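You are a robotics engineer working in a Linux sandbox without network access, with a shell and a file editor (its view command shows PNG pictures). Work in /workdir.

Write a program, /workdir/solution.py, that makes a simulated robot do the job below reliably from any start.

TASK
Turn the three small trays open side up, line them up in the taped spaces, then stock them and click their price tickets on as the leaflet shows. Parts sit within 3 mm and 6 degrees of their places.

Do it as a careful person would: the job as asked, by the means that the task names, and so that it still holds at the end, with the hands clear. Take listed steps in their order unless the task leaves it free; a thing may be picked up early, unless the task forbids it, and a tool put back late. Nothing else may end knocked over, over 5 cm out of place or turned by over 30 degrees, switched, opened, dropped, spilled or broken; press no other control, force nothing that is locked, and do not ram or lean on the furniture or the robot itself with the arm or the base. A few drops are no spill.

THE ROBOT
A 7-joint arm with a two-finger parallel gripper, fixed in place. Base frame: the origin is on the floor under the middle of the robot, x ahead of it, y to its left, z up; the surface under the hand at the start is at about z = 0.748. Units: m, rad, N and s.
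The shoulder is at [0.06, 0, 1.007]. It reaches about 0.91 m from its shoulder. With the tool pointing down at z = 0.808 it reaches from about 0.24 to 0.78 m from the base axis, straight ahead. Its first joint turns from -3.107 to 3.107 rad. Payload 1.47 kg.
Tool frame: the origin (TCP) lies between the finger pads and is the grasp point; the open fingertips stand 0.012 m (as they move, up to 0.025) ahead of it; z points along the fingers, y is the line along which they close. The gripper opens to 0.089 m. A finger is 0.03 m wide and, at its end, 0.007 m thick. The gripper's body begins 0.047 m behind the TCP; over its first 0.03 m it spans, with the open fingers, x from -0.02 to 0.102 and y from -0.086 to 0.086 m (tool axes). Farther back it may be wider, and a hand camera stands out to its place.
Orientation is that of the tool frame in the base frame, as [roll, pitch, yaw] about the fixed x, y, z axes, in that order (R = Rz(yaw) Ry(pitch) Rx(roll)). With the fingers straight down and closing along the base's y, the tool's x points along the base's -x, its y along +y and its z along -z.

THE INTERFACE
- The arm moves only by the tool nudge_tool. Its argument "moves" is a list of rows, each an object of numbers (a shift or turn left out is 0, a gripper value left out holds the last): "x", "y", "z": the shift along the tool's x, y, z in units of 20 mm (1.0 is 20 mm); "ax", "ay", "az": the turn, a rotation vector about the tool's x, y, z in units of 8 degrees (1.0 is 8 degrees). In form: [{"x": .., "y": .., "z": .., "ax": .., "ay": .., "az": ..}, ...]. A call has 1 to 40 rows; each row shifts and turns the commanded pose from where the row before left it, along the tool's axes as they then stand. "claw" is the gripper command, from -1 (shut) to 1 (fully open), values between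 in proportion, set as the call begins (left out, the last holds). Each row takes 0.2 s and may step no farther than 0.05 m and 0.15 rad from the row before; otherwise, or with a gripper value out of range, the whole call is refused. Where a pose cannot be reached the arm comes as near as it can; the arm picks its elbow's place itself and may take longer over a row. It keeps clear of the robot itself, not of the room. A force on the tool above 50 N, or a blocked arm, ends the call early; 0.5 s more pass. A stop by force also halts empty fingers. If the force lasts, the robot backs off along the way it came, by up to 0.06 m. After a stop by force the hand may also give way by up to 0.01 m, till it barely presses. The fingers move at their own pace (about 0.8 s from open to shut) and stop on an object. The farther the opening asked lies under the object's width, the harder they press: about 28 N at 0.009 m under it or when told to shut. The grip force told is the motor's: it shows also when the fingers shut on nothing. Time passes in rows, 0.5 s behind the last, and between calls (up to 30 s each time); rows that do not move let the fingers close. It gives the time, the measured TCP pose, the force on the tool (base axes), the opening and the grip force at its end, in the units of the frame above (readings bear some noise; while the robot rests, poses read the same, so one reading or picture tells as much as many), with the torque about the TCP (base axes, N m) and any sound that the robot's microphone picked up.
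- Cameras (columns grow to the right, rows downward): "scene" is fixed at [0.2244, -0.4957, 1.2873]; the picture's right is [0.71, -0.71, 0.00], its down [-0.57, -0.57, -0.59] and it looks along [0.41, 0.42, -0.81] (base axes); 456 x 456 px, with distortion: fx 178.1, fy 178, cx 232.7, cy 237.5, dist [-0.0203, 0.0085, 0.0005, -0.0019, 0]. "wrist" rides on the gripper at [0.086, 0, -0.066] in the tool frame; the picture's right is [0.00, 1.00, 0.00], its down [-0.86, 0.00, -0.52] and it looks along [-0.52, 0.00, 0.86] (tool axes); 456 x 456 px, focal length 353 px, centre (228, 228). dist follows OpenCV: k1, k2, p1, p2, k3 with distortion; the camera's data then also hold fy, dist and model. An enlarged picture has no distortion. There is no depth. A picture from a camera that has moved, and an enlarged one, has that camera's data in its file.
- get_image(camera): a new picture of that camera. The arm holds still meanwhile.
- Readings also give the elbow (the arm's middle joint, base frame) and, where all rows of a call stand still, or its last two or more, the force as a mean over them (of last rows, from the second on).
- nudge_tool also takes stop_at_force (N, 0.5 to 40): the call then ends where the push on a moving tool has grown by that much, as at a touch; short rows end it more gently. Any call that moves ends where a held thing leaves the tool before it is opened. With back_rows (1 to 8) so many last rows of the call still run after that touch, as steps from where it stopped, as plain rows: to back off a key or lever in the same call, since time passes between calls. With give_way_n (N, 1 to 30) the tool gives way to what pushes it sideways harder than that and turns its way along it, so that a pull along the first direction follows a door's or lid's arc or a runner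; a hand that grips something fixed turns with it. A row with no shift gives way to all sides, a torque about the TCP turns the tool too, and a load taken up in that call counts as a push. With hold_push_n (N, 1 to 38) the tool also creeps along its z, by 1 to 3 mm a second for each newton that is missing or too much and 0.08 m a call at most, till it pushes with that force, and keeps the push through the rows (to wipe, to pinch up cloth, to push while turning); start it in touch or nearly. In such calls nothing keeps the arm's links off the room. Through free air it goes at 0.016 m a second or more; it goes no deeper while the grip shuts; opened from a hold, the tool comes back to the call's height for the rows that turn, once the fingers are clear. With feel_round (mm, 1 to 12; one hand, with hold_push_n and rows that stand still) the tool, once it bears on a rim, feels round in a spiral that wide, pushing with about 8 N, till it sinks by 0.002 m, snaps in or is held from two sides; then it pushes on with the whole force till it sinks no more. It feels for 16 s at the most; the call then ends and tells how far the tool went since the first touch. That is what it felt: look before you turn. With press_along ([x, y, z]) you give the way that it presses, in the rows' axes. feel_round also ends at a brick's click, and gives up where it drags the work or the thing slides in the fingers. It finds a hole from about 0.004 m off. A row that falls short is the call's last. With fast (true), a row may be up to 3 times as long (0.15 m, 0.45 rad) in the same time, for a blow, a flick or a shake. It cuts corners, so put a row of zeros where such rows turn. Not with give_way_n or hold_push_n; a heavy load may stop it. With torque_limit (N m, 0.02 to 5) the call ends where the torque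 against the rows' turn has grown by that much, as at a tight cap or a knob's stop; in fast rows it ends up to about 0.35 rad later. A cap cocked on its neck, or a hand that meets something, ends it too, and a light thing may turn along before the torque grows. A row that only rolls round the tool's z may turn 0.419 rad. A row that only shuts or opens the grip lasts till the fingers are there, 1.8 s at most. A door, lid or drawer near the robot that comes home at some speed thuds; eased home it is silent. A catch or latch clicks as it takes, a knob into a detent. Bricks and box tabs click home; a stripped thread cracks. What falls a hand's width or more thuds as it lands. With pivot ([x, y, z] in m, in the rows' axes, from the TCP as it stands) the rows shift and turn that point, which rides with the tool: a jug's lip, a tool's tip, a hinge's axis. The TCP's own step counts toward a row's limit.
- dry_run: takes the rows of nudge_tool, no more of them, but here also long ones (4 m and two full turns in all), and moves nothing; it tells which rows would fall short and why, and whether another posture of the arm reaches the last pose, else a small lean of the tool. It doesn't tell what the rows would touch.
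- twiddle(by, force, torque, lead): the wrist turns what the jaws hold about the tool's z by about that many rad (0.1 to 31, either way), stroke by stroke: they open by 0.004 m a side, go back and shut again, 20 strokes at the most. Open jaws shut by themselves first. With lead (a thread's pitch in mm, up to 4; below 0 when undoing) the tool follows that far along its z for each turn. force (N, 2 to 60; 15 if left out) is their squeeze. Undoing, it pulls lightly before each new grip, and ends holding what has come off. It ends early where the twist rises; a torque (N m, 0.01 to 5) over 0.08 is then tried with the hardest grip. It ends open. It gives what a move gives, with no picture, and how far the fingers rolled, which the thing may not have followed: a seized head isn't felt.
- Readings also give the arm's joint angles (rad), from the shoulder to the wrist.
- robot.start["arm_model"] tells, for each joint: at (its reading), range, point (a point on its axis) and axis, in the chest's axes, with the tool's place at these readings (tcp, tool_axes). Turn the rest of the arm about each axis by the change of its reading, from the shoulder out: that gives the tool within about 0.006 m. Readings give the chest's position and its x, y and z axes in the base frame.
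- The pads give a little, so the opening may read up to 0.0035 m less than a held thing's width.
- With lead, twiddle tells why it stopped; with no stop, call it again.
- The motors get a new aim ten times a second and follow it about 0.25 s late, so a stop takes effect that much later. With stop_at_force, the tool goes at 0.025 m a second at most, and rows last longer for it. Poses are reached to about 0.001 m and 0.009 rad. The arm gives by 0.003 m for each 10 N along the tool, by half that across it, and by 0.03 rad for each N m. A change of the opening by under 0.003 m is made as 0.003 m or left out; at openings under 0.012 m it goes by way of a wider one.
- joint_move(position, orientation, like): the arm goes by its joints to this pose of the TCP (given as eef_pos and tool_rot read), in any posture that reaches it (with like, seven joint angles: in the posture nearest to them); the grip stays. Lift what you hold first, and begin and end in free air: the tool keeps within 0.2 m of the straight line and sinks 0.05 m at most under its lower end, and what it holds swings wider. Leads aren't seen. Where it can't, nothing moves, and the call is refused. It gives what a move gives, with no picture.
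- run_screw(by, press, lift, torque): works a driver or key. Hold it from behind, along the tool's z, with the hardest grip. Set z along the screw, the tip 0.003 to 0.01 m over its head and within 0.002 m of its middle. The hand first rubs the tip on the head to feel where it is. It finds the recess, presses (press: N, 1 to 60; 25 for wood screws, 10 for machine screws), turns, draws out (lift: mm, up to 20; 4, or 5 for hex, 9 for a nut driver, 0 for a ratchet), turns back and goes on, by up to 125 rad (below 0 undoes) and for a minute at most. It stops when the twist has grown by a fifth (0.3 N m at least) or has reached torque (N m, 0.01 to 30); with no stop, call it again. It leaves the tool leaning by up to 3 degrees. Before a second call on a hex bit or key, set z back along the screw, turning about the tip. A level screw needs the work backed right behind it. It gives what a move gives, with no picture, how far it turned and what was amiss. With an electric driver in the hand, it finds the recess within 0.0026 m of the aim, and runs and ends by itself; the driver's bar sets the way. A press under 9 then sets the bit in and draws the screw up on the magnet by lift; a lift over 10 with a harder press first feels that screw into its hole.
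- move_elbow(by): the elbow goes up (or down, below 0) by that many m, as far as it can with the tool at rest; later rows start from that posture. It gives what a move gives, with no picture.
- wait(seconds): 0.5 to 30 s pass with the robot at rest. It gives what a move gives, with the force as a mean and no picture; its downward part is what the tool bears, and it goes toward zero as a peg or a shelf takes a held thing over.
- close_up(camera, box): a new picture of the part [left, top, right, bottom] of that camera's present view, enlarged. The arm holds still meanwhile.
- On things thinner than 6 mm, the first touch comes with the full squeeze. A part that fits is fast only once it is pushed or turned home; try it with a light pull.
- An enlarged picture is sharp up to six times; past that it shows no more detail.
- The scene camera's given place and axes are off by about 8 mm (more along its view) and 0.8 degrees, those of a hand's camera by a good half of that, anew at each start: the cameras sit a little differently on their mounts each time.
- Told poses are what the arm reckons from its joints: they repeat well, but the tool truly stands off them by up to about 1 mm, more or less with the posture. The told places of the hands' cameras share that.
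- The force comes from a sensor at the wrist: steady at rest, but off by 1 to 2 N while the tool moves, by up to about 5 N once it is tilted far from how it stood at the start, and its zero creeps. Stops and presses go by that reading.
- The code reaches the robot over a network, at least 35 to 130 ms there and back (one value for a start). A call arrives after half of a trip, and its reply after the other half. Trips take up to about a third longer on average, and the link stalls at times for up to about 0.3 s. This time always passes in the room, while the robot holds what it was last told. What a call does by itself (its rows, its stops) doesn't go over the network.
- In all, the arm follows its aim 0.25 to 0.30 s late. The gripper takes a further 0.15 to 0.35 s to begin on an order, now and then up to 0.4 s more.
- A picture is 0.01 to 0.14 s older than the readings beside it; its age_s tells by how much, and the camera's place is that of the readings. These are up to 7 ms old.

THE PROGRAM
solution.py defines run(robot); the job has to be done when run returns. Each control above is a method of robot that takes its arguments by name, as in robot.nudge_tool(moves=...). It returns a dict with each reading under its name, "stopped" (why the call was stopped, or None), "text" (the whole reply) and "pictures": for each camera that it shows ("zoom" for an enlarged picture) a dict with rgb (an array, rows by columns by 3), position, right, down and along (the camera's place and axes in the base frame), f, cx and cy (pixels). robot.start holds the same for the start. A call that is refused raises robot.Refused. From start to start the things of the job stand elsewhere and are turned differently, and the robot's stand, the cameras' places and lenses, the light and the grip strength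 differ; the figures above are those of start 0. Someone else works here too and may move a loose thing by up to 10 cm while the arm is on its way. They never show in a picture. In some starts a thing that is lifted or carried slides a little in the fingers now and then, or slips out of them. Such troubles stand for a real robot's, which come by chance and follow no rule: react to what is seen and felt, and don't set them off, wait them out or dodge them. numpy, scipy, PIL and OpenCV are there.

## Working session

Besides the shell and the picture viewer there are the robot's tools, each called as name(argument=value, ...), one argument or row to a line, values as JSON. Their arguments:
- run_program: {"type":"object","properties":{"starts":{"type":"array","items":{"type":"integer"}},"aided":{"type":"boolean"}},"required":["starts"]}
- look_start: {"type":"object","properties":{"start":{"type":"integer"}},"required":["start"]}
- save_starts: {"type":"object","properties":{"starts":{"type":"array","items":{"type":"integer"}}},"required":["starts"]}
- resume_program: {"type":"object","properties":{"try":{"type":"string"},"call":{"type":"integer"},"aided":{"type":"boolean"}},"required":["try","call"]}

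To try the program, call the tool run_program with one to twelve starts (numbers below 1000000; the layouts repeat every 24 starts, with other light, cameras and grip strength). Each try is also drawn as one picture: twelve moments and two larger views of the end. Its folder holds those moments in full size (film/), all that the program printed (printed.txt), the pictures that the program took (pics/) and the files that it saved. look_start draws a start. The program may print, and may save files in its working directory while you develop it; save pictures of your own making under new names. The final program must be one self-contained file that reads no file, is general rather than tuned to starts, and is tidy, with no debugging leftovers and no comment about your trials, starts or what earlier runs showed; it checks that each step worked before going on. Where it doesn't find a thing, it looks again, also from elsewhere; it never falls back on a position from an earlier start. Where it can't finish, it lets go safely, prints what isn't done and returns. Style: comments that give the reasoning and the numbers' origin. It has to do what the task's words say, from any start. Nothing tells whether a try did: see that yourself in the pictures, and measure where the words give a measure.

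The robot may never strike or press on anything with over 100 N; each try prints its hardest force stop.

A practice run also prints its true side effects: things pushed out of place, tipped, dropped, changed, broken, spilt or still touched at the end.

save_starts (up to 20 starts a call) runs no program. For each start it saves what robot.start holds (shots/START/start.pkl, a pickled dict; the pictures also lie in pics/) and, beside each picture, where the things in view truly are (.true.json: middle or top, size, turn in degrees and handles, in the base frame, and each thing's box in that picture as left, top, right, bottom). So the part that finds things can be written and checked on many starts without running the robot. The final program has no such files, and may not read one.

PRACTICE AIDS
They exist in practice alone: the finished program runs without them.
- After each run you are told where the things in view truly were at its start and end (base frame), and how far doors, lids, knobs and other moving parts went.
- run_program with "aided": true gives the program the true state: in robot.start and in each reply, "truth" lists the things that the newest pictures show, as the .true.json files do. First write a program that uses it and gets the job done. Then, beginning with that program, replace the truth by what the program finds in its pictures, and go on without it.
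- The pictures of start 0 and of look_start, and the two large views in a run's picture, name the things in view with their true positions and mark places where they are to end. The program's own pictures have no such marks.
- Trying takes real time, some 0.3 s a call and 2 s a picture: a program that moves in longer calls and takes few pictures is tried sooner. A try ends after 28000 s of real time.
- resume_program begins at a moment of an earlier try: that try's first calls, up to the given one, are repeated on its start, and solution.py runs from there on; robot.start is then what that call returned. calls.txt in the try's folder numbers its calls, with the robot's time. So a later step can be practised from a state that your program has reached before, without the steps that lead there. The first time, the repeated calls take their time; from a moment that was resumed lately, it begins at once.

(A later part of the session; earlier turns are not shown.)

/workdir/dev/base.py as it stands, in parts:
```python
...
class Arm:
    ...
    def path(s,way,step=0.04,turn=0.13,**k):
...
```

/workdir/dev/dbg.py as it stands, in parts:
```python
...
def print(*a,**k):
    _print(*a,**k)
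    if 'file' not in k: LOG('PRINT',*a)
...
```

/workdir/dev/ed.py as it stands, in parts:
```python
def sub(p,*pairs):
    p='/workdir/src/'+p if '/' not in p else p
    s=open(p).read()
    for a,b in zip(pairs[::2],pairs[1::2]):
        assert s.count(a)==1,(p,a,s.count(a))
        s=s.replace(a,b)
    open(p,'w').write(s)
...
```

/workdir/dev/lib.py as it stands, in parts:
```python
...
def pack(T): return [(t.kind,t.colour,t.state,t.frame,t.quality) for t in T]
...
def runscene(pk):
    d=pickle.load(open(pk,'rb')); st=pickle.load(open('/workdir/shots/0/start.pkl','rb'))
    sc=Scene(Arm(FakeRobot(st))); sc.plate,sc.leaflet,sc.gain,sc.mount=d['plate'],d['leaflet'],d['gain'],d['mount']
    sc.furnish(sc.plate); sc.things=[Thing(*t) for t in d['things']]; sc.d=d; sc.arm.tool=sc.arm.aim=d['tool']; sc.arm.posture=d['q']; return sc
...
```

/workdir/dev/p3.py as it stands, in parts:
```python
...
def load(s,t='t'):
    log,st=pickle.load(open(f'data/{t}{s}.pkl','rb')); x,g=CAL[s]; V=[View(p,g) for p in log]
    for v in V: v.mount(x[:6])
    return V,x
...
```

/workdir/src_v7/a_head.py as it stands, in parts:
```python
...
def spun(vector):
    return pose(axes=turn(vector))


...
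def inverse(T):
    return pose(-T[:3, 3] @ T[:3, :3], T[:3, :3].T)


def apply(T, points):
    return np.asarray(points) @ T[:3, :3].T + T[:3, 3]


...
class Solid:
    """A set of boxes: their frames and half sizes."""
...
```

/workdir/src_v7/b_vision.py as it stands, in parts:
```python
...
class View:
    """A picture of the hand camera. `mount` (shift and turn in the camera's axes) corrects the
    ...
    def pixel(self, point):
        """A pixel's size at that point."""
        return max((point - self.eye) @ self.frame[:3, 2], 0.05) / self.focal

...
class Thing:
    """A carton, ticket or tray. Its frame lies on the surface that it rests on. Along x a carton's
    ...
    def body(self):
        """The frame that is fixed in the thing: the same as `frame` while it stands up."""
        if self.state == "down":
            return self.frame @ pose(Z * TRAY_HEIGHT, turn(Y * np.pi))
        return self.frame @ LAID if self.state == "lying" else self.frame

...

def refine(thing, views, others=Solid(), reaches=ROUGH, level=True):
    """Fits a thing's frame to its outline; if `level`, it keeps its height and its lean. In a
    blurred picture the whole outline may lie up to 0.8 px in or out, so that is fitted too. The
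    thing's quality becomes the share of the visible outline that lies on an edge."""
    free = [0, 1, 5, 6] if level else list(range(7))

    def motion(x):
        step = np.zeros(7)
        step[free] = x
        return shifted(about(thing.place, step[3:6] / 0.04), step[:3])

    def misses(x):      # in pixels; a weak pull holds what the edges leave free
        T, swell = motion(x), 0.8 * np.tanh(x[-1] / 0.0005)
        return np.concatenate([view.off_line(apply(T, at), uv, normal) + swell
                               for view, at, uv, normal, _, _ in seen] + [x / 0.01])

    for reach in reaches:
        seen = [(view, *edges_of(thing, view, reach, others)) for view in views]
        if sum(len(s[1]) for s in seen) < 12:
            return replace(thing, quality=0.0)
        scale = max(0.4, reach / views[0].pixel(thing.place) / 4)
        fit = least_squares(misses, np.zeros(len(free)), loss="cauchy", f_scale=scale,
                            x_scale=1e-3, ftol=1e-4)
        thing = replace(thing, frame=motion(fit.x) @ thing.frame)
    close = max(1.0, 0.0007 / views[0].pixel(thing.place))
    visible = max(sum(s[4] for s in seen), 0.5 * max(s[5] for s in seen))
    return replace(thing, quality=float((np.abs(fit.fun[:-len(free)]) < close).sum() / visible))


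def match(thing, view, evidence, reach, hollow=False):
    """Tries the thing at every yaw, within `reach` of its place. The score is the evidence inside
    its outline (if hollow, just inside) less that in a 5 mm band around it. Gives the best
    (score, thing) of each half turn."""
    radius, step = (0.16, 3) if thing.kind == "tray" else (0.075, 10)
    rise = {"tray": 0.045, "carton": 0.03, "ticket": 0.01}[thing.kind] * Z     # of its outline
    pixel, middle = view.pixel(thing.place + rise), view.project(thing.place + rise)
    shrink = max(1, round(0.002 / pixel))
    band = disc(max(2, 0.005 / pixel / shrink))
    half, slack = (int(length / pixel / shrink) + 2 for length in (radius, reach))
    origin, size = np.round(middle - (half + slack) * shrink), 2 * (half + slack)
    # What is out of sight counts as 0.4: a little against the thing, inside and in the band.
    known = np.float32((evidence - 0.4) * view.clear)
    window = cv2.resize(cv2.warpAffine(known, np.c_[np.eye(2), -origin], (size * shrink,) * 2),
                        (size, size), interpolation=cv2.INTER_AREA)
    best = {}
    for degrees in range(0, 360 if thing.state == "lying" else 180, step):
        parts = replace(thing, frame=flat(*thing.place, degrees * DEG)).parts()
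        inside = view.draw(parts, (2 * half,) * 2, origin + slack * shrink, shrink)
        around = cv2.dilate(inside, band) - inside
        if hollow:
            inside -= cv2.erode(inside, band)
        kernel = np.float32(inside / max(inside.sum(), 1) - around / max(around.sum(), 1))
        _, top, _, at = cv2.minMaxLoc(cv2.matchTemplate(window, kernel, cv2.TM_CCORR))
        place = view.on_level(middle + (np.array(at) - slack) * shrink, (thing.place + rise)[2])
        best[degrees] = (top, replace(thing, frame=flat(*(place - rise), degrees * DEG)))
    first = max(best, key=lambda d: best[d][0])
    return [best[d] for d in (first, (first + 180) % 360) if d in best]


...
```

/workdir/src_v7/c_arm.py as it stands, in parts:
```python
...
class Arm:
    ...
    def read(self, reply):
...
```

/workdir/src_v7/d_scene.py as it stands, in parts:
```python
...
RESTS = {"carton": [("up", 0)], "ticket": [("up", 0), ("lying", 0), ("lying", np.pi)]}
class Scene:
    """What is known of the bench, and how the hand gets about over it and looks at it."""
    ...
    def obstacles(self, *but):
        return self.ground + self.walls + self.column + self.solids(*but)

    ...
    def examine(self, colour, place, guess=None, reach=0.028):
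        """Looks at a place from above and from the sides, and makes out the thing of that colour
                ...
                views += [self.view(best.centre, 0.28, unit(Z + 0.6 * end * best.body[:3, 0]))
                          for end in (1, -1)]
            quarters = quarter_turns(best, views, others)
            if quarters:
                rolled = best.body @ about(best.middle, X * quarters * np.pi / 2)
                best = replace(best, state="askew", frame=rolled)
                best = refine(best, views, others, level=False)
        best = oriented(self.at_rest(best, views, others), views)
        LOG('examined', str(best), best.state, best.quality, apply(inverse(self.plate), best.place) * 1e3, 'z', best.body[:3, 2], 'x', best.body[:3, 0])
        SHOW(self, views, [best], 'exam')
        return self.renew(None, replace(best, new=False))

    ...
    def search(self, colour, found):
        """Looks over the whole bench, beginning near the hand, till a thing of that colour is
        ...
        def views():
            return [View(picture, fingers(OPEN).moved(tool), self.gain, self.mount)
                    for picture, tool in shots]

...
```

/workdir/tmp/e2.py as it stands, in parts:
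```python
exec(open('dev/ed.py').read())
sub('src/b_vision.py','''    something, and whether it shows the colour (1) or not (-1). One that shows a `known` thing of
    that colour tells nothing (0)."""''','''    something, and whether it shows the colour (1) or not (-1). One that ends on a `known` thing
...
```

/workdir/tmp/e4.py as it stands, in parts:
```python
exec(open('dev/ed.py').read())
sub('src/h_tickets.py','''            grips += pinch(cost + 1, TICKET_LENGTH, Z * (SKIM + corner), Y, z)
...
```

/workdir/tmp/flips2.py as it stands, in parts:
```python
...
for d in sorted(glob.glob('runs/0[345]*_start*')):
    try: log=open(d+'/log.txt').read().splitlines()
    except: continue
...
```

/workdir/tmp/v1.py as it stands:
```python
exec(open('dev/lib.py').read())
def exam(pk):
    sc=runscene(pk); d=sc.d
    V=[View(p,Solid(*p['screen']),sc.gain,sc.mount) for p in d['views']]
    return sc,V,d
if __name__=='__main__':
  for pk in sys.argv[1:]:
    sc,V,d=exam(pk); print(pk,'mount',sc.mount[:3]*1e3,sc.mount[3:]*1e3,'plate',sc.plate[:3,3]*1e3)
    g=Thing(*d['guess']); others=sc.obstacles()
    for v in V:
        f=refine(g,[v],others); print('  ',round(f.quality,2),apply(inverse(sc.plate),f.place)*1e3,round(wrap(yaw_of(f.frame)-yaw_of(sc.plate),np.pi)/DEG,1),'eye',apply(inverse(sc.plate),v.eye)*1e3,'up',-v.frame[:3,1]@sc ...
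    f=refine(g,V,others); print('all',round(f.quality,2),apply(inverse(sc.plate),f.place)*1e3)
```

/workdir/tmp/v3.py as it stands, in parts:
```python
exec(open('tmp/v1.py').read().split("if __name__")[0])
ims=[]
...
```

View /workdir/tmp/a.png

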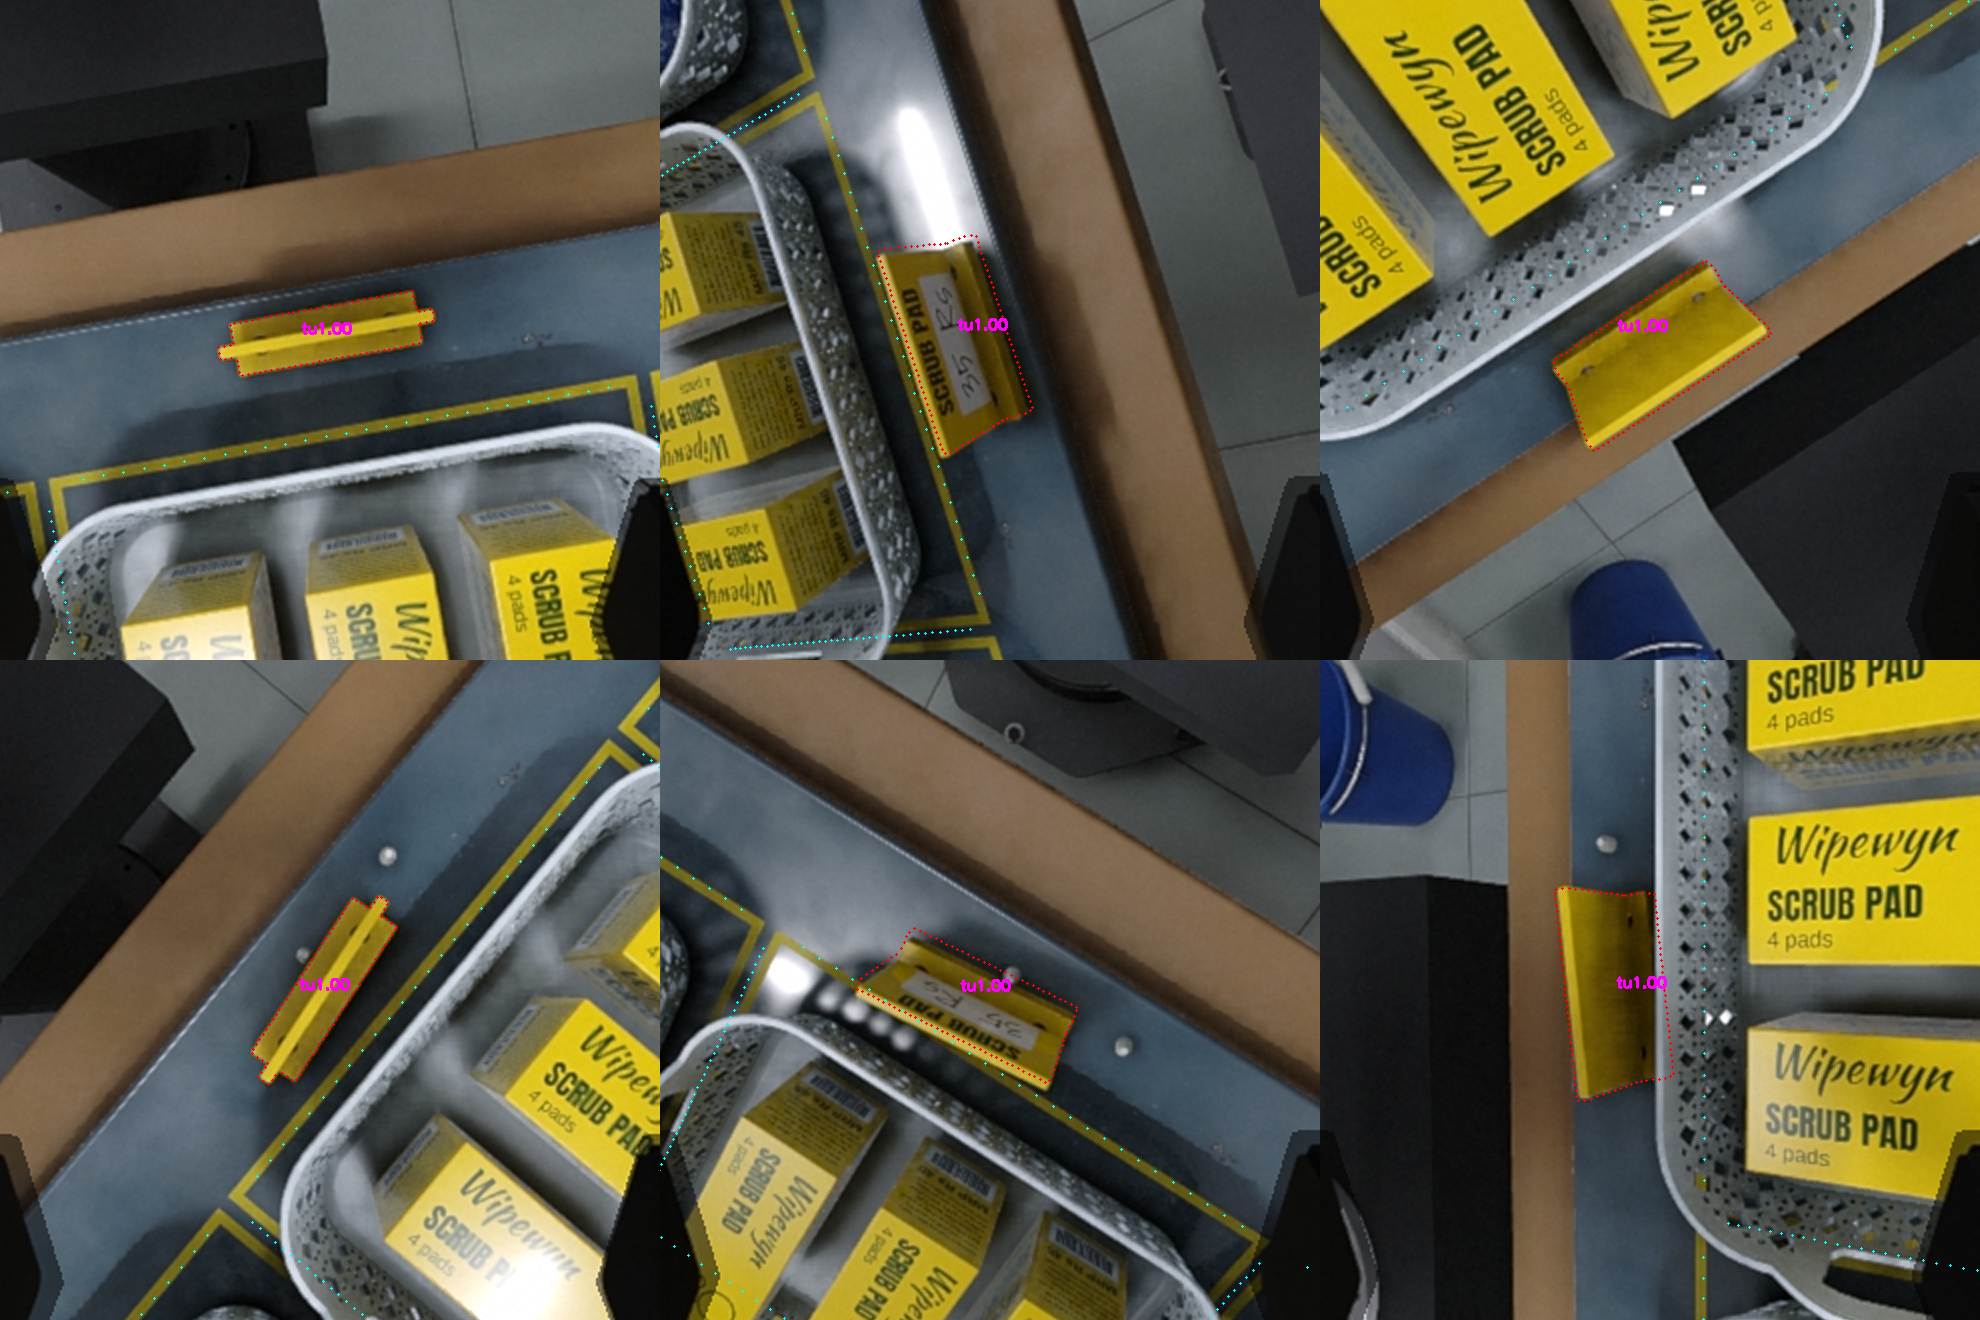

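```bash
cd /workdir && mkdir -p src_v8 && cp src/*.py src_v8/ && grep -n "^ROUGH\|^FINE\|ROUGH =\|FINE =" src/*.py; cat > tmp/v4.py <<'E'
exec(open('tmp/v1.py').read().split("if __name__")[0])
old=refine
src=open('src/b_vision.py').read()
s=src[src.index('def refine('):src.index('def match(')]
s=s[:s.index('    close = max')]+'''    pixel = views[0].pixel(thing.place)
    sway = np.linspace(-1, 1, 5) * SWAY / pixel * (len(views) > 1)
    shifts, on_edge = np.array(list(product(sway, sway))), 0
    for (_, _, _, normal, _, _), miss in zip(seen, np.split(fit.fun, np.cumsum([len(s[1]) for s in seen]))):
        on_edge += (np.abs(miss - shifts @ normal.T) < max(1.0, 0.0007 / pixel)).sum(1).max()
    visible = max(sum(s[4] for s in seen), 0.5 * max(s[5] for s in seen))
    return replace(thing, quality=float(on_edge / visible))
'''
exec(s); new=refine; SWAY=0.0012
import re
fs=sorted(glob.glob('runs/05[1-7]_*/e*.pkl'))[int(sys.argv[1])::2]
for pk in fs:
    sc,V,d=exam(pk)
    if not d['guess'] or d['guess'][2]=='askew': continue
    g=Thing(*d['guess']); others=sc.obstacles()
    q=[max(R(replace(g,state=st,frame=g.frame@spun(Z*h)),V[:3],others).quality for st,h in RESTS[g.kind]) for R in (old,new)]
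    n=int(pk[-8:-4]); L=[l for l in open(os.path.dirname(pk)+'/log.txt') if 'examined' in l and n<=int(l[1:].split()[0])<n+12]
    print(pk[5:],g.kind,np.round(q,2),L[0].split('examined')[1].strip()[:75] if L else None,flush=True)
E
(python tmp/v4.py 0 > tmp/v4a.txt &  python tmp/v4.py 1 > tmp/v4b.txt; wait); cat tmp/v4[ab].txt | wc -l; cat tmp/v4[ab].txt | python -c "
import sys,re
R=[]
for l in sys.stdin:
    m=re.search(r'\[([\d. ]+)\]',l); a,b=map(float,m.group(1).split()); R.append((b,a,l.strip()))
for b,a,l in sorted(R,reverse=True)[:48]: print(l[:150])"
```

```text
src/b_vision.py:238:ROUGH, FINE = (0.008, 0.005, 0.003, 0.0015, 0.001), (0.003, 0.0015, 0.001)
134
051_start1/e0552.pkl carton [0.81 0.99] blue carton up 0.68 [267.9 306.2 -16. ] z [0. 0. 1.] x [-0.8 -0.5  0. ]
057_start61/e1285.pkl ticket [0.75 0.99] yellow ticket up 0.89 [ 170.5 -201.2  -16. ] z [0. 0. 1.] x [-0.5  0.9  0.
056_start30/e0573.pkl carton [0.74 0.99] blue carton up 0.88 [216.5 482.9 -16. ] z [0. 0. 1.] x [ 1.  -0.1  0. ]
057_start40/e1645.pkl ticket [0.83 0.98] yellow ticket askew 0.84 [-126.4    0.1    4. ] z [0.1 0.  1. ] x [ 1.   0.
057_start40/e1804.pkl carton [0.81 0.98] yellow carton up 0.74 [ 0.3 55.5  3. ] z [0. 0. 1.] x [ 1. -0.  0.]
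056_start27/e0471.pkl carton [0.75 0.98] blue carton up 0.88 [267.1 368.9 -16. ] z [0. 0. 1.] x [0.6 0.8 0. ]
057_start40/e1579.pkl ticket [0.74 0.98] yellow ticket up 0.74 [-111.3  -31.4    0. ] z [0. 0. 1.] x [-1.  -0.1  0.
056_start34/e0751.pkl ticket [0.84 0.97] yellow ticket up 0.85 [-124.9    0.3    0. ] z [0. 0. 1.] x [-1. -0.  0.]
057_start40/e0696.pkl carton [0.77 0.96] green carton up 0.74 [ 19. 213.   3.] z [0. 0. 1.] x [1.  0.1 0. ]
057_start40/e0650.pkl carton [0.77 0.95] green carton up 0.76 [169.7  40.5 -16. ] z [0. 0. 1.] x [0.5 0.9 0. ]
051_start12/e1577.pkl ticket [0.85 0.91] blue ticket up 0.84 [-125.4 -238.6    0. ] z [0. 0. 1.] x [-1. -0.  0.]
056_start35/e0818.pkl ticket [0.84 0.91] blue ticket lying 0.84 [ 185.6 -233.   -16. ] z [ 0.4  0.9 -0.2] x [-0.1 -0
051_start18/e0995.pkl ticket [0.84 0.91] green ticket up 0.89 [-124.8  238.3    0. ] z [0. 0. 1.] x [-1. -0.  0.]
057_start36/e1152.pkl ticket [0.8  0.91] green ticket up 0.88 [-125.   238.4    0. ] z [0. 0. 1.] x [-1. -0.  0.]
057_start61/e0632.pkl carton [0.76 0.91] yellow carton up 0.9 [170.   -0.5 -16. ] z [0. 0. 1.] x [ 0.9 -0.5  0. ]
057_start40/e1474.pkl ticket [0.83 0.9 ] yellow ticket lying 0.79 [ 173.4 -359.1  -16. ] z [-0.9  0.3 -0.2] x [ 0.2
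055_start5/e1342.pkl ticket [0.78 0.9 ] green ticket up 0.86 [-125.7  238.9    0. ] z [0. 0. 1.] x [-1.  0.  0.]
051_start10/e0890.pkl ticket [0.84 0.89] green ticket up 0.83 [41.2 18.2  3. ] z [0. 0. 1.] x [-1.   0.1  0. ]
051_start11/e0846.pkl ticket [0.84 0.88] green ticket up 0.88 [-122.5  172.8    0. ] z [0. 0. 1.] x [-1.   0.3  0. ]
056_start25/e0689.pkl ticket [0.82 0.88] green ticket up 0.87 [-124.7  238.     0. ] z [0. 0. 1.] x [-1.  0.  0.]
056_start26/e0875.pkl ticket [0.77 0.88] green ticket up 0.87 [-124.2  238.7    0. ] z [0. 0. 1.] x [-1.  0.  0.]
057_start40/e1681.pkl ticket [0.81 0.87] yellow ticket up 0.65 [169.4   1.2 -16. ] z [0. 0. 1.] x [-0.9  0.5  0. ]
055_start18/e0687.pkl ticket [0.85 0.86] green ticket lying 0.77 [236.  -67.9 -16. ] z [-0.2 -1.  -0.2] x [ 0.   0.2
051_start6/e1962.pkl carton [0.85 0.86] yellow carton up 0.85 [  0.5 -57.7   3. ] z [0. 0. 1.] x [1. 0. 0.]
055_start6/e1301.pkl ticket [0.83 0.86] green ticket up 0.86 [-125.2  238.1    0. ] z [0. 0. 1.] x [-1.  0.  0.]
056_start27/e0212.pkl ticket [0.77 0.86] blue ticket lying 0.88 [ 208.  -300.8  -16. ] z [ 0.6  0.8 -0.2] x [-0.1 -0
055_start2/e0314.pkl carton [0.74 0.86] green carton up 0.79 [309.9 320.6 -16. ] z [0. 0. 1.] x [-0.6  0.8  0. ]
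055_start5/e1324.pkl ticket [0.73 0.86] blue ticket up 0.88 [-126.  -237.7    0. ] z [0. 0. 1.] x [-1.  0.  0.]
055_start17/e0937.pkl ticket [0.85 0.85] green ticket up 0.75 [-124.7  238.3    0. ] z [0. 0. 1.] x [-1.  0.  0.]
051_start6/e0890.pkl ticket [0.85 0.85] green ticket up 0.9 [-125.   237.9    0. ] z [0. 0. 1.] x [-1.  0.  0.]
057_start40/e1337.pkl ticket [0.81 0.85] green ticket up 0.63 [-105.9  215.5    0. ] z [0. 0. 1.] x [-1.  0.  0.]
056_start32/e0849.pkl ticket [0.81 0.85] green ticket up 0.88 [-125.2  237.6    0. ] z [0. 0. 1.] x [-1.  0.  0.]
055_start17/e1311.pkl ticket [0.78 0.85] blue ticket up 0.85 [-103.6  509.9  -16. ] z [0. 0. 1.] x [ 1. -0.  0.]
056_start32/e0828.pkl ticket [0.77 0.85] blue ticket up 0.85 [-124.9 -238.     0. ] z [0. 0. 1.] x [-1.  0.  0.]
056_start34/e0874.pkl ticket [0.73 0.85] green ticket up 0.85 [-124.3  238.2    0. ] z [0. 0. 1.] x [-1. -0.  0.]
056_start32/e0652.pkl ticket [0.71 0.85] yellow ticket lying 0.8 [ 196.  -489.8  -16. ] z [-0.2 -1.  -0.2] x [ 0.
055_start17/e1111.pkl ticket [0.6  0.85] blue ticket askew 0.96 [-102.6 -510.1  -19.4] z [ 0. -0.  1.] x [ 1.  0. -0
057_start40/e1593.pkl ticket [0.84 0.84] yellow ticket up 0.74 [-112.3  -31.3    0. ] z [0. 0. 1.] x [-1.  -0.1  0.
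056_start27/e0687.pkl ticket [0.84 0.84] green ticket up 0.88 [-125.   237.6    0. ] z [0. 0. 1.] x [-1.  0.  0.]
051_start6/e1939.pkl carton [0.84 0.84] yellow carton up 0.82 [-0.3  0.   3. ] z [0. 0. 1.] x [1. 0. 0.]
051_start6/e1826.pkl carton [0.83 0.84] yellow carton up 0.82 [  0.6 -57.9   3. ] z [0. 0. 1.] x [1. 0. 0.]
056_start32/e0636.pkl ticket [0.76 0.84] green ticket up 0.86 [-125.1  237.7    0. ] z [0. 0. 1.] x [-1.  0.  0.]
051_start1/e1751.pkl carton [0.79 0.83] blue carton up 0.81 [  -0.3 -180.8    3. ] z [0. 0. 1.] x [1. 0. 0.]
057_start40/e0485.pkl carton [0.75 0.83] green carton up 0.74 [218.5 187.7 -16. ] z [0. 0. 1.] x [ 1.  -0.1  0. ]
057_start38/e1051.pkl ticket [0.82 0.82] green ticket up 0.83 [-115.7  -77.5    0. ] z [0. 0. 1.] x [-0.2  1.   0. ]
057_start38/e1068.pkl ticket [0.81 0.82] green ticket up 0.8 [-115.4  -77.4    0. ] z [0. 0. 1.] x [-0.2  1.   0. ]
057_start40/e1387.pkl ticket [0.79 0.82] green ticket up 0.65 [-106.1  214.7    0. ] z [0. 0. 1.] x [-1.  0.  0.]
055_start5/e0269.pkl carton [0.74 0.82] green carton up 0.73 [228.   30.3 -16. ] z [0. 0. 1.] x [-1.   0.1  0. ]
```

```bash
cd /workdir && python - <<'E'
exec(open('dev/ed.py').read())
sub('src/b_vision.py','''    close = max(1.0, 0.0007 / views[0].pixel(thing.place))
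    visible = max(sum(s[4] for s in seen), 0.5 * max(s[5] for s in seen))
    return replace(thing, quality=float((np.abs(fit.fun[:-len(free)]) < close).sum() / visible))
''','''    # The told poses are true to about a millimetre, so each of several views may shift that much.
    pixel, on_edge = views[0].pixel(thing.place), 0
    sway = np.linspace(-0.0012, 0.0012, 5) / pixel * (len(views) > 1)
    shifts = np.array(list(product(sway, sway)))
    for s, miss in zip(seen, np.split(fit.fun, np.cumsum([len(s[1]) for s in seen]))):
        on_edge += (np.abs(miss - shifts @ s[3].T) < max(1.0, 0.0007 / pixel)).sum(1).max()
    visible = max(sum(s[4] for s in seen), 0.5 * max(s[5] for s in seen))
    return replace(thing, quality=float(on_edge / visible))
''')
E
cat tmp/k11.py; cat tmp/t5.py | head -30; cat tmp/reg.py | head -30; grep -n "refine(" src/*.py | grep -v "\[view\]" | cut -c1-150
```

```text
exec(open('dev/lib.py').read())
def carry(scene,move,finish=None):
    scene.renew(move.thing,move.goal.thing); scene.arm.posture=move.put.postures[0]; scene.arm.tool=move.put.path[0]
    OUT.append(f'{move.thing.kind[0]}{move.thing.state[0]}>{move.goal.thing.state[0]}{move.cost:.0f}')
def press_and_slide(*a): OUT.append('drag')
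Scene.travel=lambda s,T,q,load=None: None
Scene.look=lambda *a: None
Arm.grip=lambda *a: None
rng=np.random.default_rng(int(sys.argv[1]))
for f in sorted(glob.glob('runs/054_start*/kbluen.pkl'))[int(sys.argv[1])::2]:
    for name in ['wallend','wallend','wall','between']:
        sc=runscene(f); old=sc.all('ticket','green'); sc.things=[t for t in sc.things if t not in old]
        col=rng.choice(list(SPACES))
        fr={'wall':flat(rng.choice([-1,1])*0.058,rng.uniform(-.04,.04),TRAY_FLOOR),'wallend':flat(0,rng.choice([-1,1])*0.089,TRAY_FLOOR,np.pi/2),'between':flat(0,rng.choice([-1,1])*0.029,TRAY_FLOOR,np.pi/2)}[name]
        t=Thing('ticket','green','up',sc.space(col)@fr)
        sc.things.append(t); t0=time.time(); OUT=[]
        for _ in range(8):
            t=sc.all('ticket','green')[0]
            if not sc.tray_at(t.place): break
            try: stand_ticket(sc,t)
            except Trouble as e: OUT.append('FAIL'); break
        print(f[9:16],name,col,' '.join(OUT),round(time.time()-t0,1),flush=True)
# offline: chains of carton moves with random print directions
import sys
exec(open('dev/lib.py').read())
def carry(scene,move,finish=None):
    scene.renew(move.thing,move.goal.thing); scene.arm.posture=move.put.postures[0]; scene.arm.tool=move.put.path[0]
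    OUT.append(f'{"T" if scene.tray_at(move.goal.thing.place) else "f"}{move.cost:.0f}/{np.arccos(-move.put.path[-1][2,2])/DEG:.0f}')
def press_and_slide(*a): OUT.append('drag')
Scene.travel=lambda s,T,q,load=None: None
Scene.look=lambda *a: None
Scene.make_sure=lambda *a: None
Arm.grip=lambda *a: None
def line_up_tray(*a): pass
def clear_up(*a): pass
for s in range(int(sys.argv[1]),20,2):
    rng=np.random.default_rng(s)
    t0=time.time(); sc=loaded(s); sc.things=[replace(t,frame=t.frame@spun(Z*np.pi*rng.integers(2))) if t.kind=='carton' else t for t in sc.loose()]+[Thing('tray',c,'up',sc.space(c),1) for c in SPACES]; line=[]
    sc.arm.posture=np.array([0,0,0,1.8,0,1.3,0.])
    for c in SPACES:
        OUT=[]
        try: stock_tray(sc,c)
        except Trouble as e: OUT.append('FAIL '+str(e))
        line.append(' '.join(OUT))
    # turn each in the tray
    OUT=[]
    for c in SPACES:
        t=sc.all('carton',c)[rng.integers(3)]; sc.renew(t,replace(t,frame=t.frame@spun(Z*np.pi)))
        try: stock_tray(sc,c)
        except Trouble as e: OUT.append('FAIL '+str(e))
    print(s,' | '.join(line),'||',' '.join(OUT),round(time.time()-t0),flush=True)
import sys
exec(open('dev/lib.py').read().replace('/workdir/src/','/workdir/'+sys.argv[1]+'/'))
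np.set_printoptions(precision=4,suppress=True,linewidth=200)
for run in ['runs/056_start26','runs/056_start30','runs/055_start4']:
    js=sorted(glob.glob(run+'/pics/*_wrist.json'),key=lambda f:int(os.path.basename(f).split('_')[0]))[1:]
    P=np.array([json.load(open(f))['position'] for f in js])
    ns=np.array([int(l.split()[0]) for l in open(run+'/calls.txt') if 'get_image' in l][-len(js):])
    pks=sorted(glob.glob(run+'/n*.pkl')); sc=runscene(pks[0]); gain=sc.gain
    sc.mount=np.zeros(6); V=[runview(sc,f[:-5]+'.png') for f in js[:8]]
    score,pl=find_plate(V[:3]); j=json.load(open(js[0])); z=np.cos(CAMERA_TILT)*np.array(j['along'])-np.sin(CAMERA_TILT)*np.array(j['down'])
    pl,m,miss=calibrate(V,pl,tool_pose(np.array(j['position']),np.array(j['right']),z)@pose(-CAMERA)); print(round(score,3),pl[:3,3],m,round(miss,3))
    t=find_tray(V[:2],pl[:3,3],0.1); print(t.state,t.place,round(t.quality,3))
    for pk in pks[::4]:
        sc=runscene(pk); n=int(pk[-8:-4]); e=np.linalg.norm(P-apply(sc.d['tool'],CAMERA),axis=1)
        i=np.argmin(np.where(e<e.min()+1e-3,np.abs(ns-n),1e9)); v=runview(sc,js[i][:-5]+'.png')
        sc.things=[Thing(*t) for t in pickle.loads(sc.d['before'])]; sc.notice(v)
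        print(n,len(sc.things),sum(t.frame[:3,[0,3]].ravel() for t in sc.things),round(sum(t.quality for t in sc.things),3))
for f in sorted(glob.glob('runs/055_start*/e*.pkl'))[::9]:
    d=pickle.load(open(f,'rb')); sc=runscene(f)
    V=[View(v,Solid(*v['screen']),sc.gain,sc.mount) for v in d['views']]
    it=iter(V+V); Scene.view=lambda *a: next(it)
    g=d['guess'] and Thing(*d['guess']); sc.things+=[g] if g else []
    t=sc.examine(d['colour'],d['place'],g); print(f,t and (str(t),t.state,t.place,t.body[:3,0],round(t.quality,2)))
src/b_vision.py:268:def refine(thing, views, others=Solid(), reaches=ROUGH, level=True):
src/b_vision.py:494:            fits.append(refine(tray, views))
src/b_vision.py:496:    other = refine(replace(best, state="up" if best.state == "down" else "down"), views)
src/b_vision.py:499:        fits = [refine(tray, views, reaches=(0.012, *ROUGH), level=False)
src/d_scene.py:302:            fits = [refine(replace(guess, state=state, frame=guess.frame @ spun(Z * half)),
src/d_scene.py:305:            fits = [refine(guess, views, others, level=False)]
src/d_scene.py:311:            fits = [refine(fit, views, others, level=fit.state != "askew") for fit in fits]
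src/d_scene.py:328:                best = refine(best, views, others, level=False)
src/d_scene.py:350:        fits = [refine(thing, views, others, level=False)
src/d_scene.py:362:                fit = refine(resting, views, others)
src/f_trays.py:25:        found = refine(tray, views, reaches=FINE)
```

```bash
cd /workdir && sed -n 481,512p src/b_vision.py; cat src/f_trays.py
```

```text
def find_tray(views, place, reach):
    """The tray within `reach` of a place on the plate, either way up, or None. An upturned one
    shows as a pale patch. An upright one is shaded and may be stocked, but its outline is still
    lighter inside than outside. A right fit has a quality of about 0.9, a wrong one of 0.5."""
    fits = []
    for view in views:
        light = view.rgb.min(2)
        contrast = 0.4 + 0.5 * np.tanh((light - cv2.blur(light, (15, 15))) / 10)
        for state, evidence in (("down", view.masks["pale"]), ("down", contrast), ("up", contrast)):
            tray = Thing("tray", "", state, pose(place))
            for within in (reach, 0.015):       # the second time with the right perspective
                tray = match(tray, view, evidence, within, hollow=evidence is contrast)[0][1]
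            fits.append(refine(tray, views))
    best = max(fits, key=lambda tray: tray.quality)
    other = refine(replace(best, state="up" if best.state == "down" else "down"), views)
    best = max(best, other, key=lambda tray: tray.quality)
    if len(views) > 2 and best.quality < 0.8:       # it may lean on something
        fits = [refine(tray, views, reaches=(0.012, *ROUGH), level=False)
                for tray in fits + [other]]
        best = max(best, *fits, key=lambda tray: tray.quality)
    return best if best.quality > 0.72 else None


# ------------------------------------------------------------ the plate and the camera's mount

# Edges of an open finger that the hand camera sees, in the tool frame, as measured with it:
# the pad's end, the finger's end and its back. Each has a start, an end and an outward direction.
FINGER_EDGES = (((0.011, 0.0446, 0.0113), (-0.011, 0.0446, 0.0113), -Y),
                ((0.0142, 0.0475, 0.0117), (0.0142, 0.0510, 0.0117), Z),
                ((0.0142, 0.0526, 0.009), (0.0142, 0.0526, 0.002), Y))

# ----------------------------------------------------------------------------------- the trays

# An upturned tray stands on its handles, so its long rims are 14 mm off the plate. One finger goes
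# under the far rim and levers it up while the studs hold the near rim; the other finger then shuts
# on the wall, and the hand swings the tray over.
STAGE_X = STUD_X + 0.094            # the tray's middle for that: its rim 9 mm from the studs
RIM_DEPTH = 0.022                   # how far the fingers reach over the rim
# The tray's angle, the hand's pitch (degrees), and how far the finger has been pushed in.
LEVER = ((5, 50, 0.002), (10, 48, 0.004), (15, 46, 0.008), (22, 43, 0.016), (30, 39, 0.022),
         (40, 34, 0.025), (50, 30, 0.025))
# The hand then shuts in steps: its opening, and how much nearer the rim comes as the tray rears up.
SHUT = ((0.062, 0.010), (0.036, 0.020))
WALL = 0.004                        # the opening that is shut on the wall, rim and all
# As steep as leaves the upper finger 4 mm over the tray: the hand then clears the cartons behind.
HOOK_PITCH, HOOK_HEIGHT = 51, 0.0078
CLEAR = 0.010                       # under a tray that is swung over; it may hang 5 mm low


def see_tray(scene, colour):
    """Looks at the tray of that space from above. If it doesn't show well there, it is sought
    from three sides, and then looked at where it is."""
    tray = scene.all("tray", colour)[0]
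    for distance in (0.38, 0.46):
        views = [scene.view(tray.place + 0.01 * X, 0.33)]
        found = refine(tray, views, reaches=FINE)
        if found.quality < 0.85:
            found = find_tray(views, tray.place, 0.1)
        if not found or found.quality < 0.8:
            views += [scene.view(tray.place, distance, leaned(Z, side * DEG, 15 * DEG))
                      for side in (90, 200, 340)]
            found = find_tray(views, tray.place, 0.12)
        if found:
            moved, frame = apart(found.frame, tray.frame), facing(found.frame, scene.plate)
            tray = scene.renew(tray, replace(found, colour=colour, frame=frame))
            LOG('seen', colour, tray.state, (inverse(scene.space(colour)) @ tray.frame)[:3, 3] * 1e3, wrap(yaw_of(tray.frame) - yaw_of(scene.plate), np.pi) / DEG, tray.quality, len(views), np.arccos(tray.frame[2, 2]) / DEG)
            if moved < 0.04:
                break
    if not found:
        raise Trouble(f"the tray of the {colour} space isn't to be seen")
    scene.notice(views[0])
    return tray


def approach(scene, plans, *but):
    """A plan is a path for the tool, and the hand's opening at each of its poses. Takes the hand
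    to the start of the first plan that is clear, and gives its path. If loose things are in the
    way of all, one of them is set aside."""
    blocked = None
    for path, gaps in plans:
        swept = sum((hand(gap).moved(T) for T, gap in zip(path, gaps)), Solid())
        postures = scene.postures_along(path)
        if postures is not None and swept.spacing(scene.obstacles(*but, *scene.loose())) > 0.001:
            if swept.spacing(scene.obstacles(*but)) > 0.001:
                scene.travel(path[0], postures[0])
                scene.arm.grip(gaps[0])
                return path
            blocked = blocked or swept
    if blocked:
        make_room(scene, blocked, 0.002)
    raise Trouble("something was in the hand's way" if blocked else "the tray can't be reached")


def hanging(scene, tray):
    """The end (1 or -1) of an upturned tray whose handle has dropped off the plate, or 0."""
    return next((end for end in (1, -1)
                 if apply(tray.frame, Y * end * TRAY_RIM[1])[2] < scene.plate[2, 3] - 0.006), 0)


def lift_handle(scene, tray, end):
    """Gets a dropped handle back on the plate. The fingertips press the tray's end against the
    plate's, and take it up by their friction; at the top it slides in."""
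    arm, gap, plans = scene.arm, 0.040, []
    inward = -end * unit(tray.frame[:3, 1] * (1, 1, 0))
    along = np.cross(inward, Z)
    wall = apply(tray.frame, (0, end * 0.1050, TRAY_HEIGHT - 0.024))      # halfway up
    for lean, side in product((0, 10 * DEG, 20 * DEG), (1, -1)):      # leaning, it reaches farther
        upright = tool_pose(wall - inward * FINGER_HALF + Z * fingertip(gap), side * along, -Z)
        start = shifted(about(wall, -along * lean) @ upright, -0.008 * inward)
        plans.append(([shifted(start, 0.08 * Z), start, shifted(start, 0.09 * inward + 0.02 * Z)],
                      [gap] * 3))
    _, start, _ = approach(scene, plans, *scene.all("tray"))
    if arm.slide(start, step=0.005, stop_at_force=5):
        raise Trouble("the fingers met something beside the tray")
    caught = arm.slide(shifted(start, 0.09 * inward), step=0.002, stop_at_force=4)
    DBG(scene, 'against')
    if caught:
        # The wall leans by 14 degrees; going up at 20 keeps the pressure on.
        top = shifted(arm.tool, 0.022 * Z + 0.009 * inward)
        arm.slide(shifted(arm.tool, 0.001 * inward), top, step=0.002, pressing=True)
        DBG(scene, 'up')
        arm.slide(shifted(top, 0.03 * inward), step=0.003, stop_at_force=6)
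        DBG(scene, 'in')
    x, y, _ = tray.place + (arm.tool - start)[:3, 3] - 0.008 * inward
    scene.renew(tray, replace(tray, frame=flat(x, y, scene.plate[2, 3], yaw_of(tray.frame))))
    arm.slide(shifted(arm.tool, 0.07 * Z - 0.01 * inward))


def drag_tray(scene, tray, goal):
    """Presses both open fingertips on an upturned tray and slides it. They hold better on the
    plastic than the tray does on the plate, but creep, so the slide is quick and a little long."""
    way, angle = (goal - tray.frame)[:3, 3], wrap(yaw_of(goal) - yaw_of(tray.frame))
    more = 0.06 * angle + np.clip(angle, -1.5 * DEG, 1.5 * DEG)
    beyond, plans = shifted(goal, 0.03 * way) @ spun(Z * more), []
    for side in (1, -1):
        touch = tool_pose(Z * (TRAY_HEIGHT + fingertip(OPEN)), -side * Y, -Z)
        start, end = tray.frame @ touch, beyond @ touch
        plans.append(([shifted(start, 0.07 * Z), start, end, shifted(end, 0.07 * Z)], [OPEN] * 4))
    _, start, end, _ = approach(scene, plans, *scene.all("tray"))
    scene.renew(tray, replace(tray, frame=goal))
    press_and_slide(scene.arm, start, end, 6)


def at_rim(frame, point, pitch, gap, camera, depth=0.0):
    """The tool pointing back over a tray and down by `pitch` degrees, with the lower pad's face
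    on a point (in the tray's frame) and its tip `depth` past it."""
    z = -np.cos(pitch * DEG) * X - np.sin(pitch * DEG) * Z
    up = np.cross(Y, z)
    return frame @ tool_pose(point + up * gap / 2 - z * (fingertip(gap) - depth), camera * up, z)


def raised_rim(degrees):
    """The far rim of an upturned tray at that angle. The tray first tips over the ends of its
    handles, 22 mm from its middle, and from 14 degrees on over the near rim."""
    half, lean = TRAY_RIM[0], turn(-Y * degrees * DEG)
    if degrees < 14:
        return lean @ (half + 0.022, 0, HANDLE) - 0.022 * X
    return lean @ (2 * half, 0, 0) - (half + 0.0015) * X


def flip_plan(start, goal, aside, back, camera):
    """The hand's way for turning a tray over, taking its rim at `aside` from the middle. A tray
    that slips while it is on edge topples toward the bench's front, only 65 mm from the studs. So
    it is drawn `back` from there before it leaves the plate, and then swung down round its foot,
    just over the plate."""
    start, goal = start @ pose(aside * Y), goal @ pose(aside * Y)
    tip = np.array([TRAY_RIM[0] + 0.004, 0, HOOK_HEIGHT])
    path = [at_rim(start, tip + by, HOOK_PITCH + steeper, OPEN, camera)
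            for by, steeper in ((0.08 * Z, 8), (0, 0), (-0.011 * X, 0))]
    for angle, pitch, push in LEVER:
        rim = raised_rim(angle) - push * X
        path.append(at_rim(start, rim, pitch, OPEN, camera, 0.011))
    gaps = [OPEN] * len(path) + [gap for gap, _ in SHUT] + [WALL] * 7
    path += [at_rim(start, rim - nearer * X, pitch, gap, camera, 0.011) for gap, nearer in SHUT]
    drawn = shifted(path[-1], back * goal[:3, 0])
    lifted = shifted(drawn, 0.020 * Z)      # 5 mm more than lets the tray swing through upright
    # The tray hangs nearly level when the hand is 8 degrees past upright.
    level = at_rim(np.eye(4), np.array([-0.072, 0, 0.047]), 98, WALL, camera, RIM_DEPTH)
    parts = np.linspace(1, 0, 5)
    swing = [goal @ about(TRAY_BASE[0] * X, Y * part * (98 - pitch) * DEG) @ level for part in parts]
    short = (lifted - swing[0])[:3, 3] * (1, 1, 0)
    swing = [shifted(T, part ** 3 * short + CLEAR * Z) for T, part in zip(swing, parts)]
    return path + [drawn, lifted, *swing[1:], goal @ level], gaps


def flip_tray(scene, tray, goal):
    """Turns an upturned tray over, drawing it as far back as the arm reaches. Where the middle of
    its rim is out of reach, the rim is taken nearer by, but still opposite the studs."""
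    arm, asides = scene.arm, (0, -0.02 * np.sign(tray.place[1]))
    plans = (flip_plan(tray.frame, goal, *choice)
             for choice in product(asides, np.linspace(0.1, 0, 11), (1, -1)))
    path = approach(scene, plans, tray)
    (_, hook, under, *lever, half_shut, shut, drawn, lifted), swing, down = np.split(path, (-5, -1))
    arm.slide(shifted(hook, 0.012 * Z), step=0.02)
    if arm.slide(hook, step=0.003, stop_at_force=6) and apart(arm.tool, hook) > 0.003:
        raise Trouble("the finger met something beside the tray")
    arm.slide(under, step=0.003)
    arm.slide(*lever, step=0.006)
    DBG(scene, 'levered'); LOG('BACK', apart(shut, drawn) * 1e3)
    for (gap, _), T in zip(SHUT, (half_shut, shut)):
        arm.slide(T, step=0.005, claw=arm.claw(gap))
    arm.grip(0)
    # The tray is jammed till it has been lifted. As it snaps flat between the pads, the robot may
    # take it for lost and stop; the opening tells whether it is.
    for T in (drawn, lifted):
        with suppress(Trouble):
            arm.slide(T, step=0.006)
        DBG(scene, 'drawn')
    arm.slide(lifted, step=0.004)
    DBG(scene, 'lifted')
    if not holds(arm, WALL + 0.001):
        raise Trouble("the tray's wall isn't between the fingers")
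    arm.slide(*swing, step=0.012)
    DBG(scene, 'above')
    arm.slide(shifted(down[0], -0.004 * Z), step=0.002, stop_at_force=3)
    DBG(scene, 'down')
    arm.grip(0.016)
    scene.renew(tray, replace(tray, state="up", frame=goal))
    arm.slide(arm.aim @ pose(-0.07 * Z), step=0.015)


def shift_tray(scene, tray, goal):
    """Pinches a long wall of an upright tray and slides it. An empty one that stands far off is
    lifted, as the studs or the plate's edge may be in its way."""
    arm, opening, plans = scene.arm, 0.018, []
    lift = 0.035 * Z * (not scene.inside(tray) and not near(tray.frame, goal, 0.025, 20))
    for y, half, camera in product((0, 0.03, -0.03), (spun(Z * np.pi), np.eye(4)), (1, -1)):
        rim = np.array([-0.0778, y, 0.047])     # the wall's top, just inside the rim's bead
        wall = at_rim(half, rim, 90 + TRAY_LEAN / DEG, WALL, camera, RIM_DEPTH)
        start, end, back = tray.frame @ wall, goal @ wall, pose(-0.07 * Z)
        path = [start @ back, start, shifted(start, lift), shifted(end, lift), end, end @ back]
        plans.append((path, [opening] * 6))
    _, start, *way, end, away = approach(scene, plans, tray)
    arm.slide(start @ pose(-0.032 * Z))
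    if arm.slide(start, step=0.004, stop_at_force=4):
        raise Trouble("the fingers met something at the tray's wall")
    arm.grip(0)
    DBG(scene, 'pinched')
    if not arm.holding:
        arm.grip(opening)
        raise Trouble("the fingers missed the tray's wall")
    if arm.slide(*way if lift.any() else (), end, step=0.003, stop_at_force=12):
        raise Trouble("the tray is caught on something")
    DBG(scene, 'shifted')
    arm.grip(opening)
    scene.renew(tray, replace(tray, frame=goal))
    arm.slide(away, step=0.015)


def stage(scene, colour):
    """Where an upturned tray is turned over; the outer ones stand 10 mm aside to make room."""
    return scene.space(colour) @ pose((STAGE_X, 0.010 * SPACES[colour], 0))


def stage_tray(scene, colour):
    for degrees in (3, 3, 3, 5, 5, 5):
        tray = see_tray(scene, colour)
        if tray.state == "up" or near(tray.frame, stage(scene, colour), 0.0013 * degrees, degrees):
            return tray
        if hanging(scene, tray):
            lift_handle(scene, tray, hanging(scene, tray))
        else:
            drag_tray(scene, tray, stage(scene, colour))
    raise Trouble("the tray doesn't slide to where it is to be turned")


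def turn_tray(scene, colour):
    for _ in range(3):
        tray = stage_tray(scene, colour)
        if tray.state == "up":
            return
        flip_tray(scene, tray, scene.space(colour))
    raise Trouble("the tray doesn't turn over")


def line_up_tray(scene, colour, allowed=0.0016):
    """The tray has to be within 3 mm, and pictures are true to about half a millimetre."""
    for allowed in (allowed, allowed, 0.0022, 0.0024, 0.0024):
        tray = see_tray(scene, colour)
        if tray.state == "down":
            turn_tray(scene, colour)
        elif near(tray.frame, scene.space(colour), allowed, 1.2):
            return
        else:
            shift_tray(scene, tray, scene.space(colour))
    raise Trouble("the tray doesn't come to its space")
```

```bash
cd /workdir && python - <<'E'
exec(open('dev/ed.py').read())
sub('src/b_vision.py','''    # The told poses are true to about a millimetre, so each of several views may shift that much.
    pixel, on_edge = views[0].pixel(thing.place), 0
    sway = np.linspace(-0.0012, 0.0012, 5) / pixel * (len(views) > 1)
    shifts = np.array(list(product(sway, sway)))
    for s, miss in zip(seen, np.split(fit.fun, np.cumsum([len(s[1]) for s in seen]))):
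        on_edge += (np.abs(miss - shifts @ s[3].T) < max(1.0, 0.0007 / pixel)).sum(1).max()
    visible = max(sum(s[4] for s in seen), 0.5 * max(s[5] for s in seen))
    return replace(thing, quality=float(on_edge / visible))
''','''    # Told poses are true to about a millimetre, so each of several views may shift by that much;
    # but not for a tray, whose lean would go unnoticed then.
    sway = 0.0012 if len(views) > 1 and thing.kind != "tray" else 0
    pixel, (_, _, _, normals, visible, whole) = views[0].pixel(thing.place), zip(*seen)
    shifts = np.array(list(product(np.linspace(-sway, sway, 5) / pixel, repeat=2)))
    by_view = np.split(fit.fun, np.cumsum([len(normal) for normal in normals]))
    on_edge = sum((np.abs(miss - shifts @ normal.T) < max(1.0, 0.0007 / pixel)).sum(1).max()
                  for miss, normal in zip(by_view, normals))
    return replace(thing, quality=float(on_edge / max(sum(visible), 0.5 * max(whole))))
''')
E
grep -n "Trying\|MOVE\|DRAG\|examined\|INJECT" runs/057_start41/log.txt | tail -16 | head -9| cut -c1-230; ls runs/057_start41/*.pkl | tail -4; ls runs/057_start41/s*exam* | tail -2
cat > tmp/v5.py <<'E'
exec(open('dev/lib.py').read())
f=sorted(glob.glob('runs/057_start41/e*.pkl'))[-1]
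d=pickle.load(open(f,'rb')); sc=runscene(f)
V=[View(v,Solid(*v['screen']),sc.gain,sc.mount) for v in d['views']]
it=iter(V+V); Scene.view=lambda *a: next(it)
g=d['guess'] and Thing(*d['guess']); sc.things+=[g] if g else []
t=sc.examine(d['colour'],d['place'],g); print(f,t and (str(t),t.state,apply(inverse(sc.plate),t.centre),t.body[:3,:3],round(t.quality,2)))
print(sc.plate[:3,3]); print([(str(x),x.state,apply(inverse(sc.plate),x.centre).round(3).tolist()) for x in sc.things])
pickle.dump(dict(d,views=None,things=pack(sc.things)),open('tmp/c41.pkl','wb'))
E
python tmp/v5.py
```

```text
154:[469 t726 cpu48] MOVE carton yellow up -> up cost 0.2 grip 0.0 tilt 0.0 0.0 open 64.0 64.0 rooms 0.11 0.08 from [201.  -32.8 -16. ] to [0.1 0.1 3. ]
161:[494 t762 cpu50] MOVE carton yellow up -> up cost 2.45 grip 0.0 tilt 0.0 0.0 open 64.0 43.6 rooms 0.16 2.29 from [ 175.6 -242.8  -16. ] to [ 0.4 58.1  3. ]
165:[509 t785 cpu50] INJECT yellow carton [ 13.7  37.9 146. ]
166:[510 t786 cpu50] PRINT Trying to stock the yellow cartons: injected drop.
171:[544 t836 cpu53] examined yellow carton askew 0.97 [ 7.2 36.7 23.5] z [ 0.  1. -0.] x [-1.  0. -0.]
172:[544 t836 cpu55] MOVE carton yellow up -> up cost 3.4 grip 0.43 tilt 0.0 0.0 open 53.0 64.0 rooms 1.76 0.11 from [ 0.6 -0.5  3. ] to [205.  -0. -16.]
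177:[563 t867 cpu56] MOVE carton green up -> up cost 7.7 grip 4.0 tilt 0.0 0.0 open 55.0 66.0 rooms 2.39 0.09 from [  0.  180.2   3. ] to [170. 160. -16.]
182:[582 t897 cpu57] PRINT Trying to stock the yellow cartons: there is no room for the hand.
184:[584 t901 cpu57] PRINT Trying to stock the yellow cartons: there is no room for the hand.
runs/057_start41/n0469.pkl
runs/057_start41/n0491.pkl
runs/057_start41/n0494.pkl
runs/057_start41/n0516.pkl
runs/057_start41/s0351_exam.jpg
runs/057_start41/s0544_exam.jpg
runs/057_start41/e0536.pkl ('yellow carton', 'askew', array([0.01, 0.06, 0.02]), array([[ 1.  ,  0.01,  0.03],
       [-0.03, -0.  ,  1.  ],
       [ 0.01, -1.  , -0.  ]]), 0.98)
[ 0.45 -0.06  0.76]
[('blue ticket', 'lying', [0.17, -0.495, -0.009]), ('blue carton', 'up', [0.222, 0.47, 0.007]), ('blue tray', 'up', [0.0, -0.238, 0.03]), ('blue carton', 'up', [0.234, 0.344, 0.007]), ('blue carton', 'up', [0.282, 0.239, 0.007]), ('green tray', 'up', [0.001, 0.238, 0.03]), ('green carton', 'up', [0.001, 0.296, 0.023]), ('green carton', 'up', [0.0, 0.238, 0.023]), ('green carton', 'up', [0.0, 0.18, 0.023]), ('yellow tray', 'up', [0.001, 0.0, 0.03]), ('yellow carton', 'up', [0.274, -0.318, 0.011]), ('yellow ticket', 'lying', [0.181, -0.358, -0.009]), ('yellow carton', 'up', [0.001, -0.0, 0.03]), ('green ticket', 'lying', [0.191, -0.114, -0.009]), ('yellow carton', 'askew', [0.008, 0.064, 0.023])]
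```

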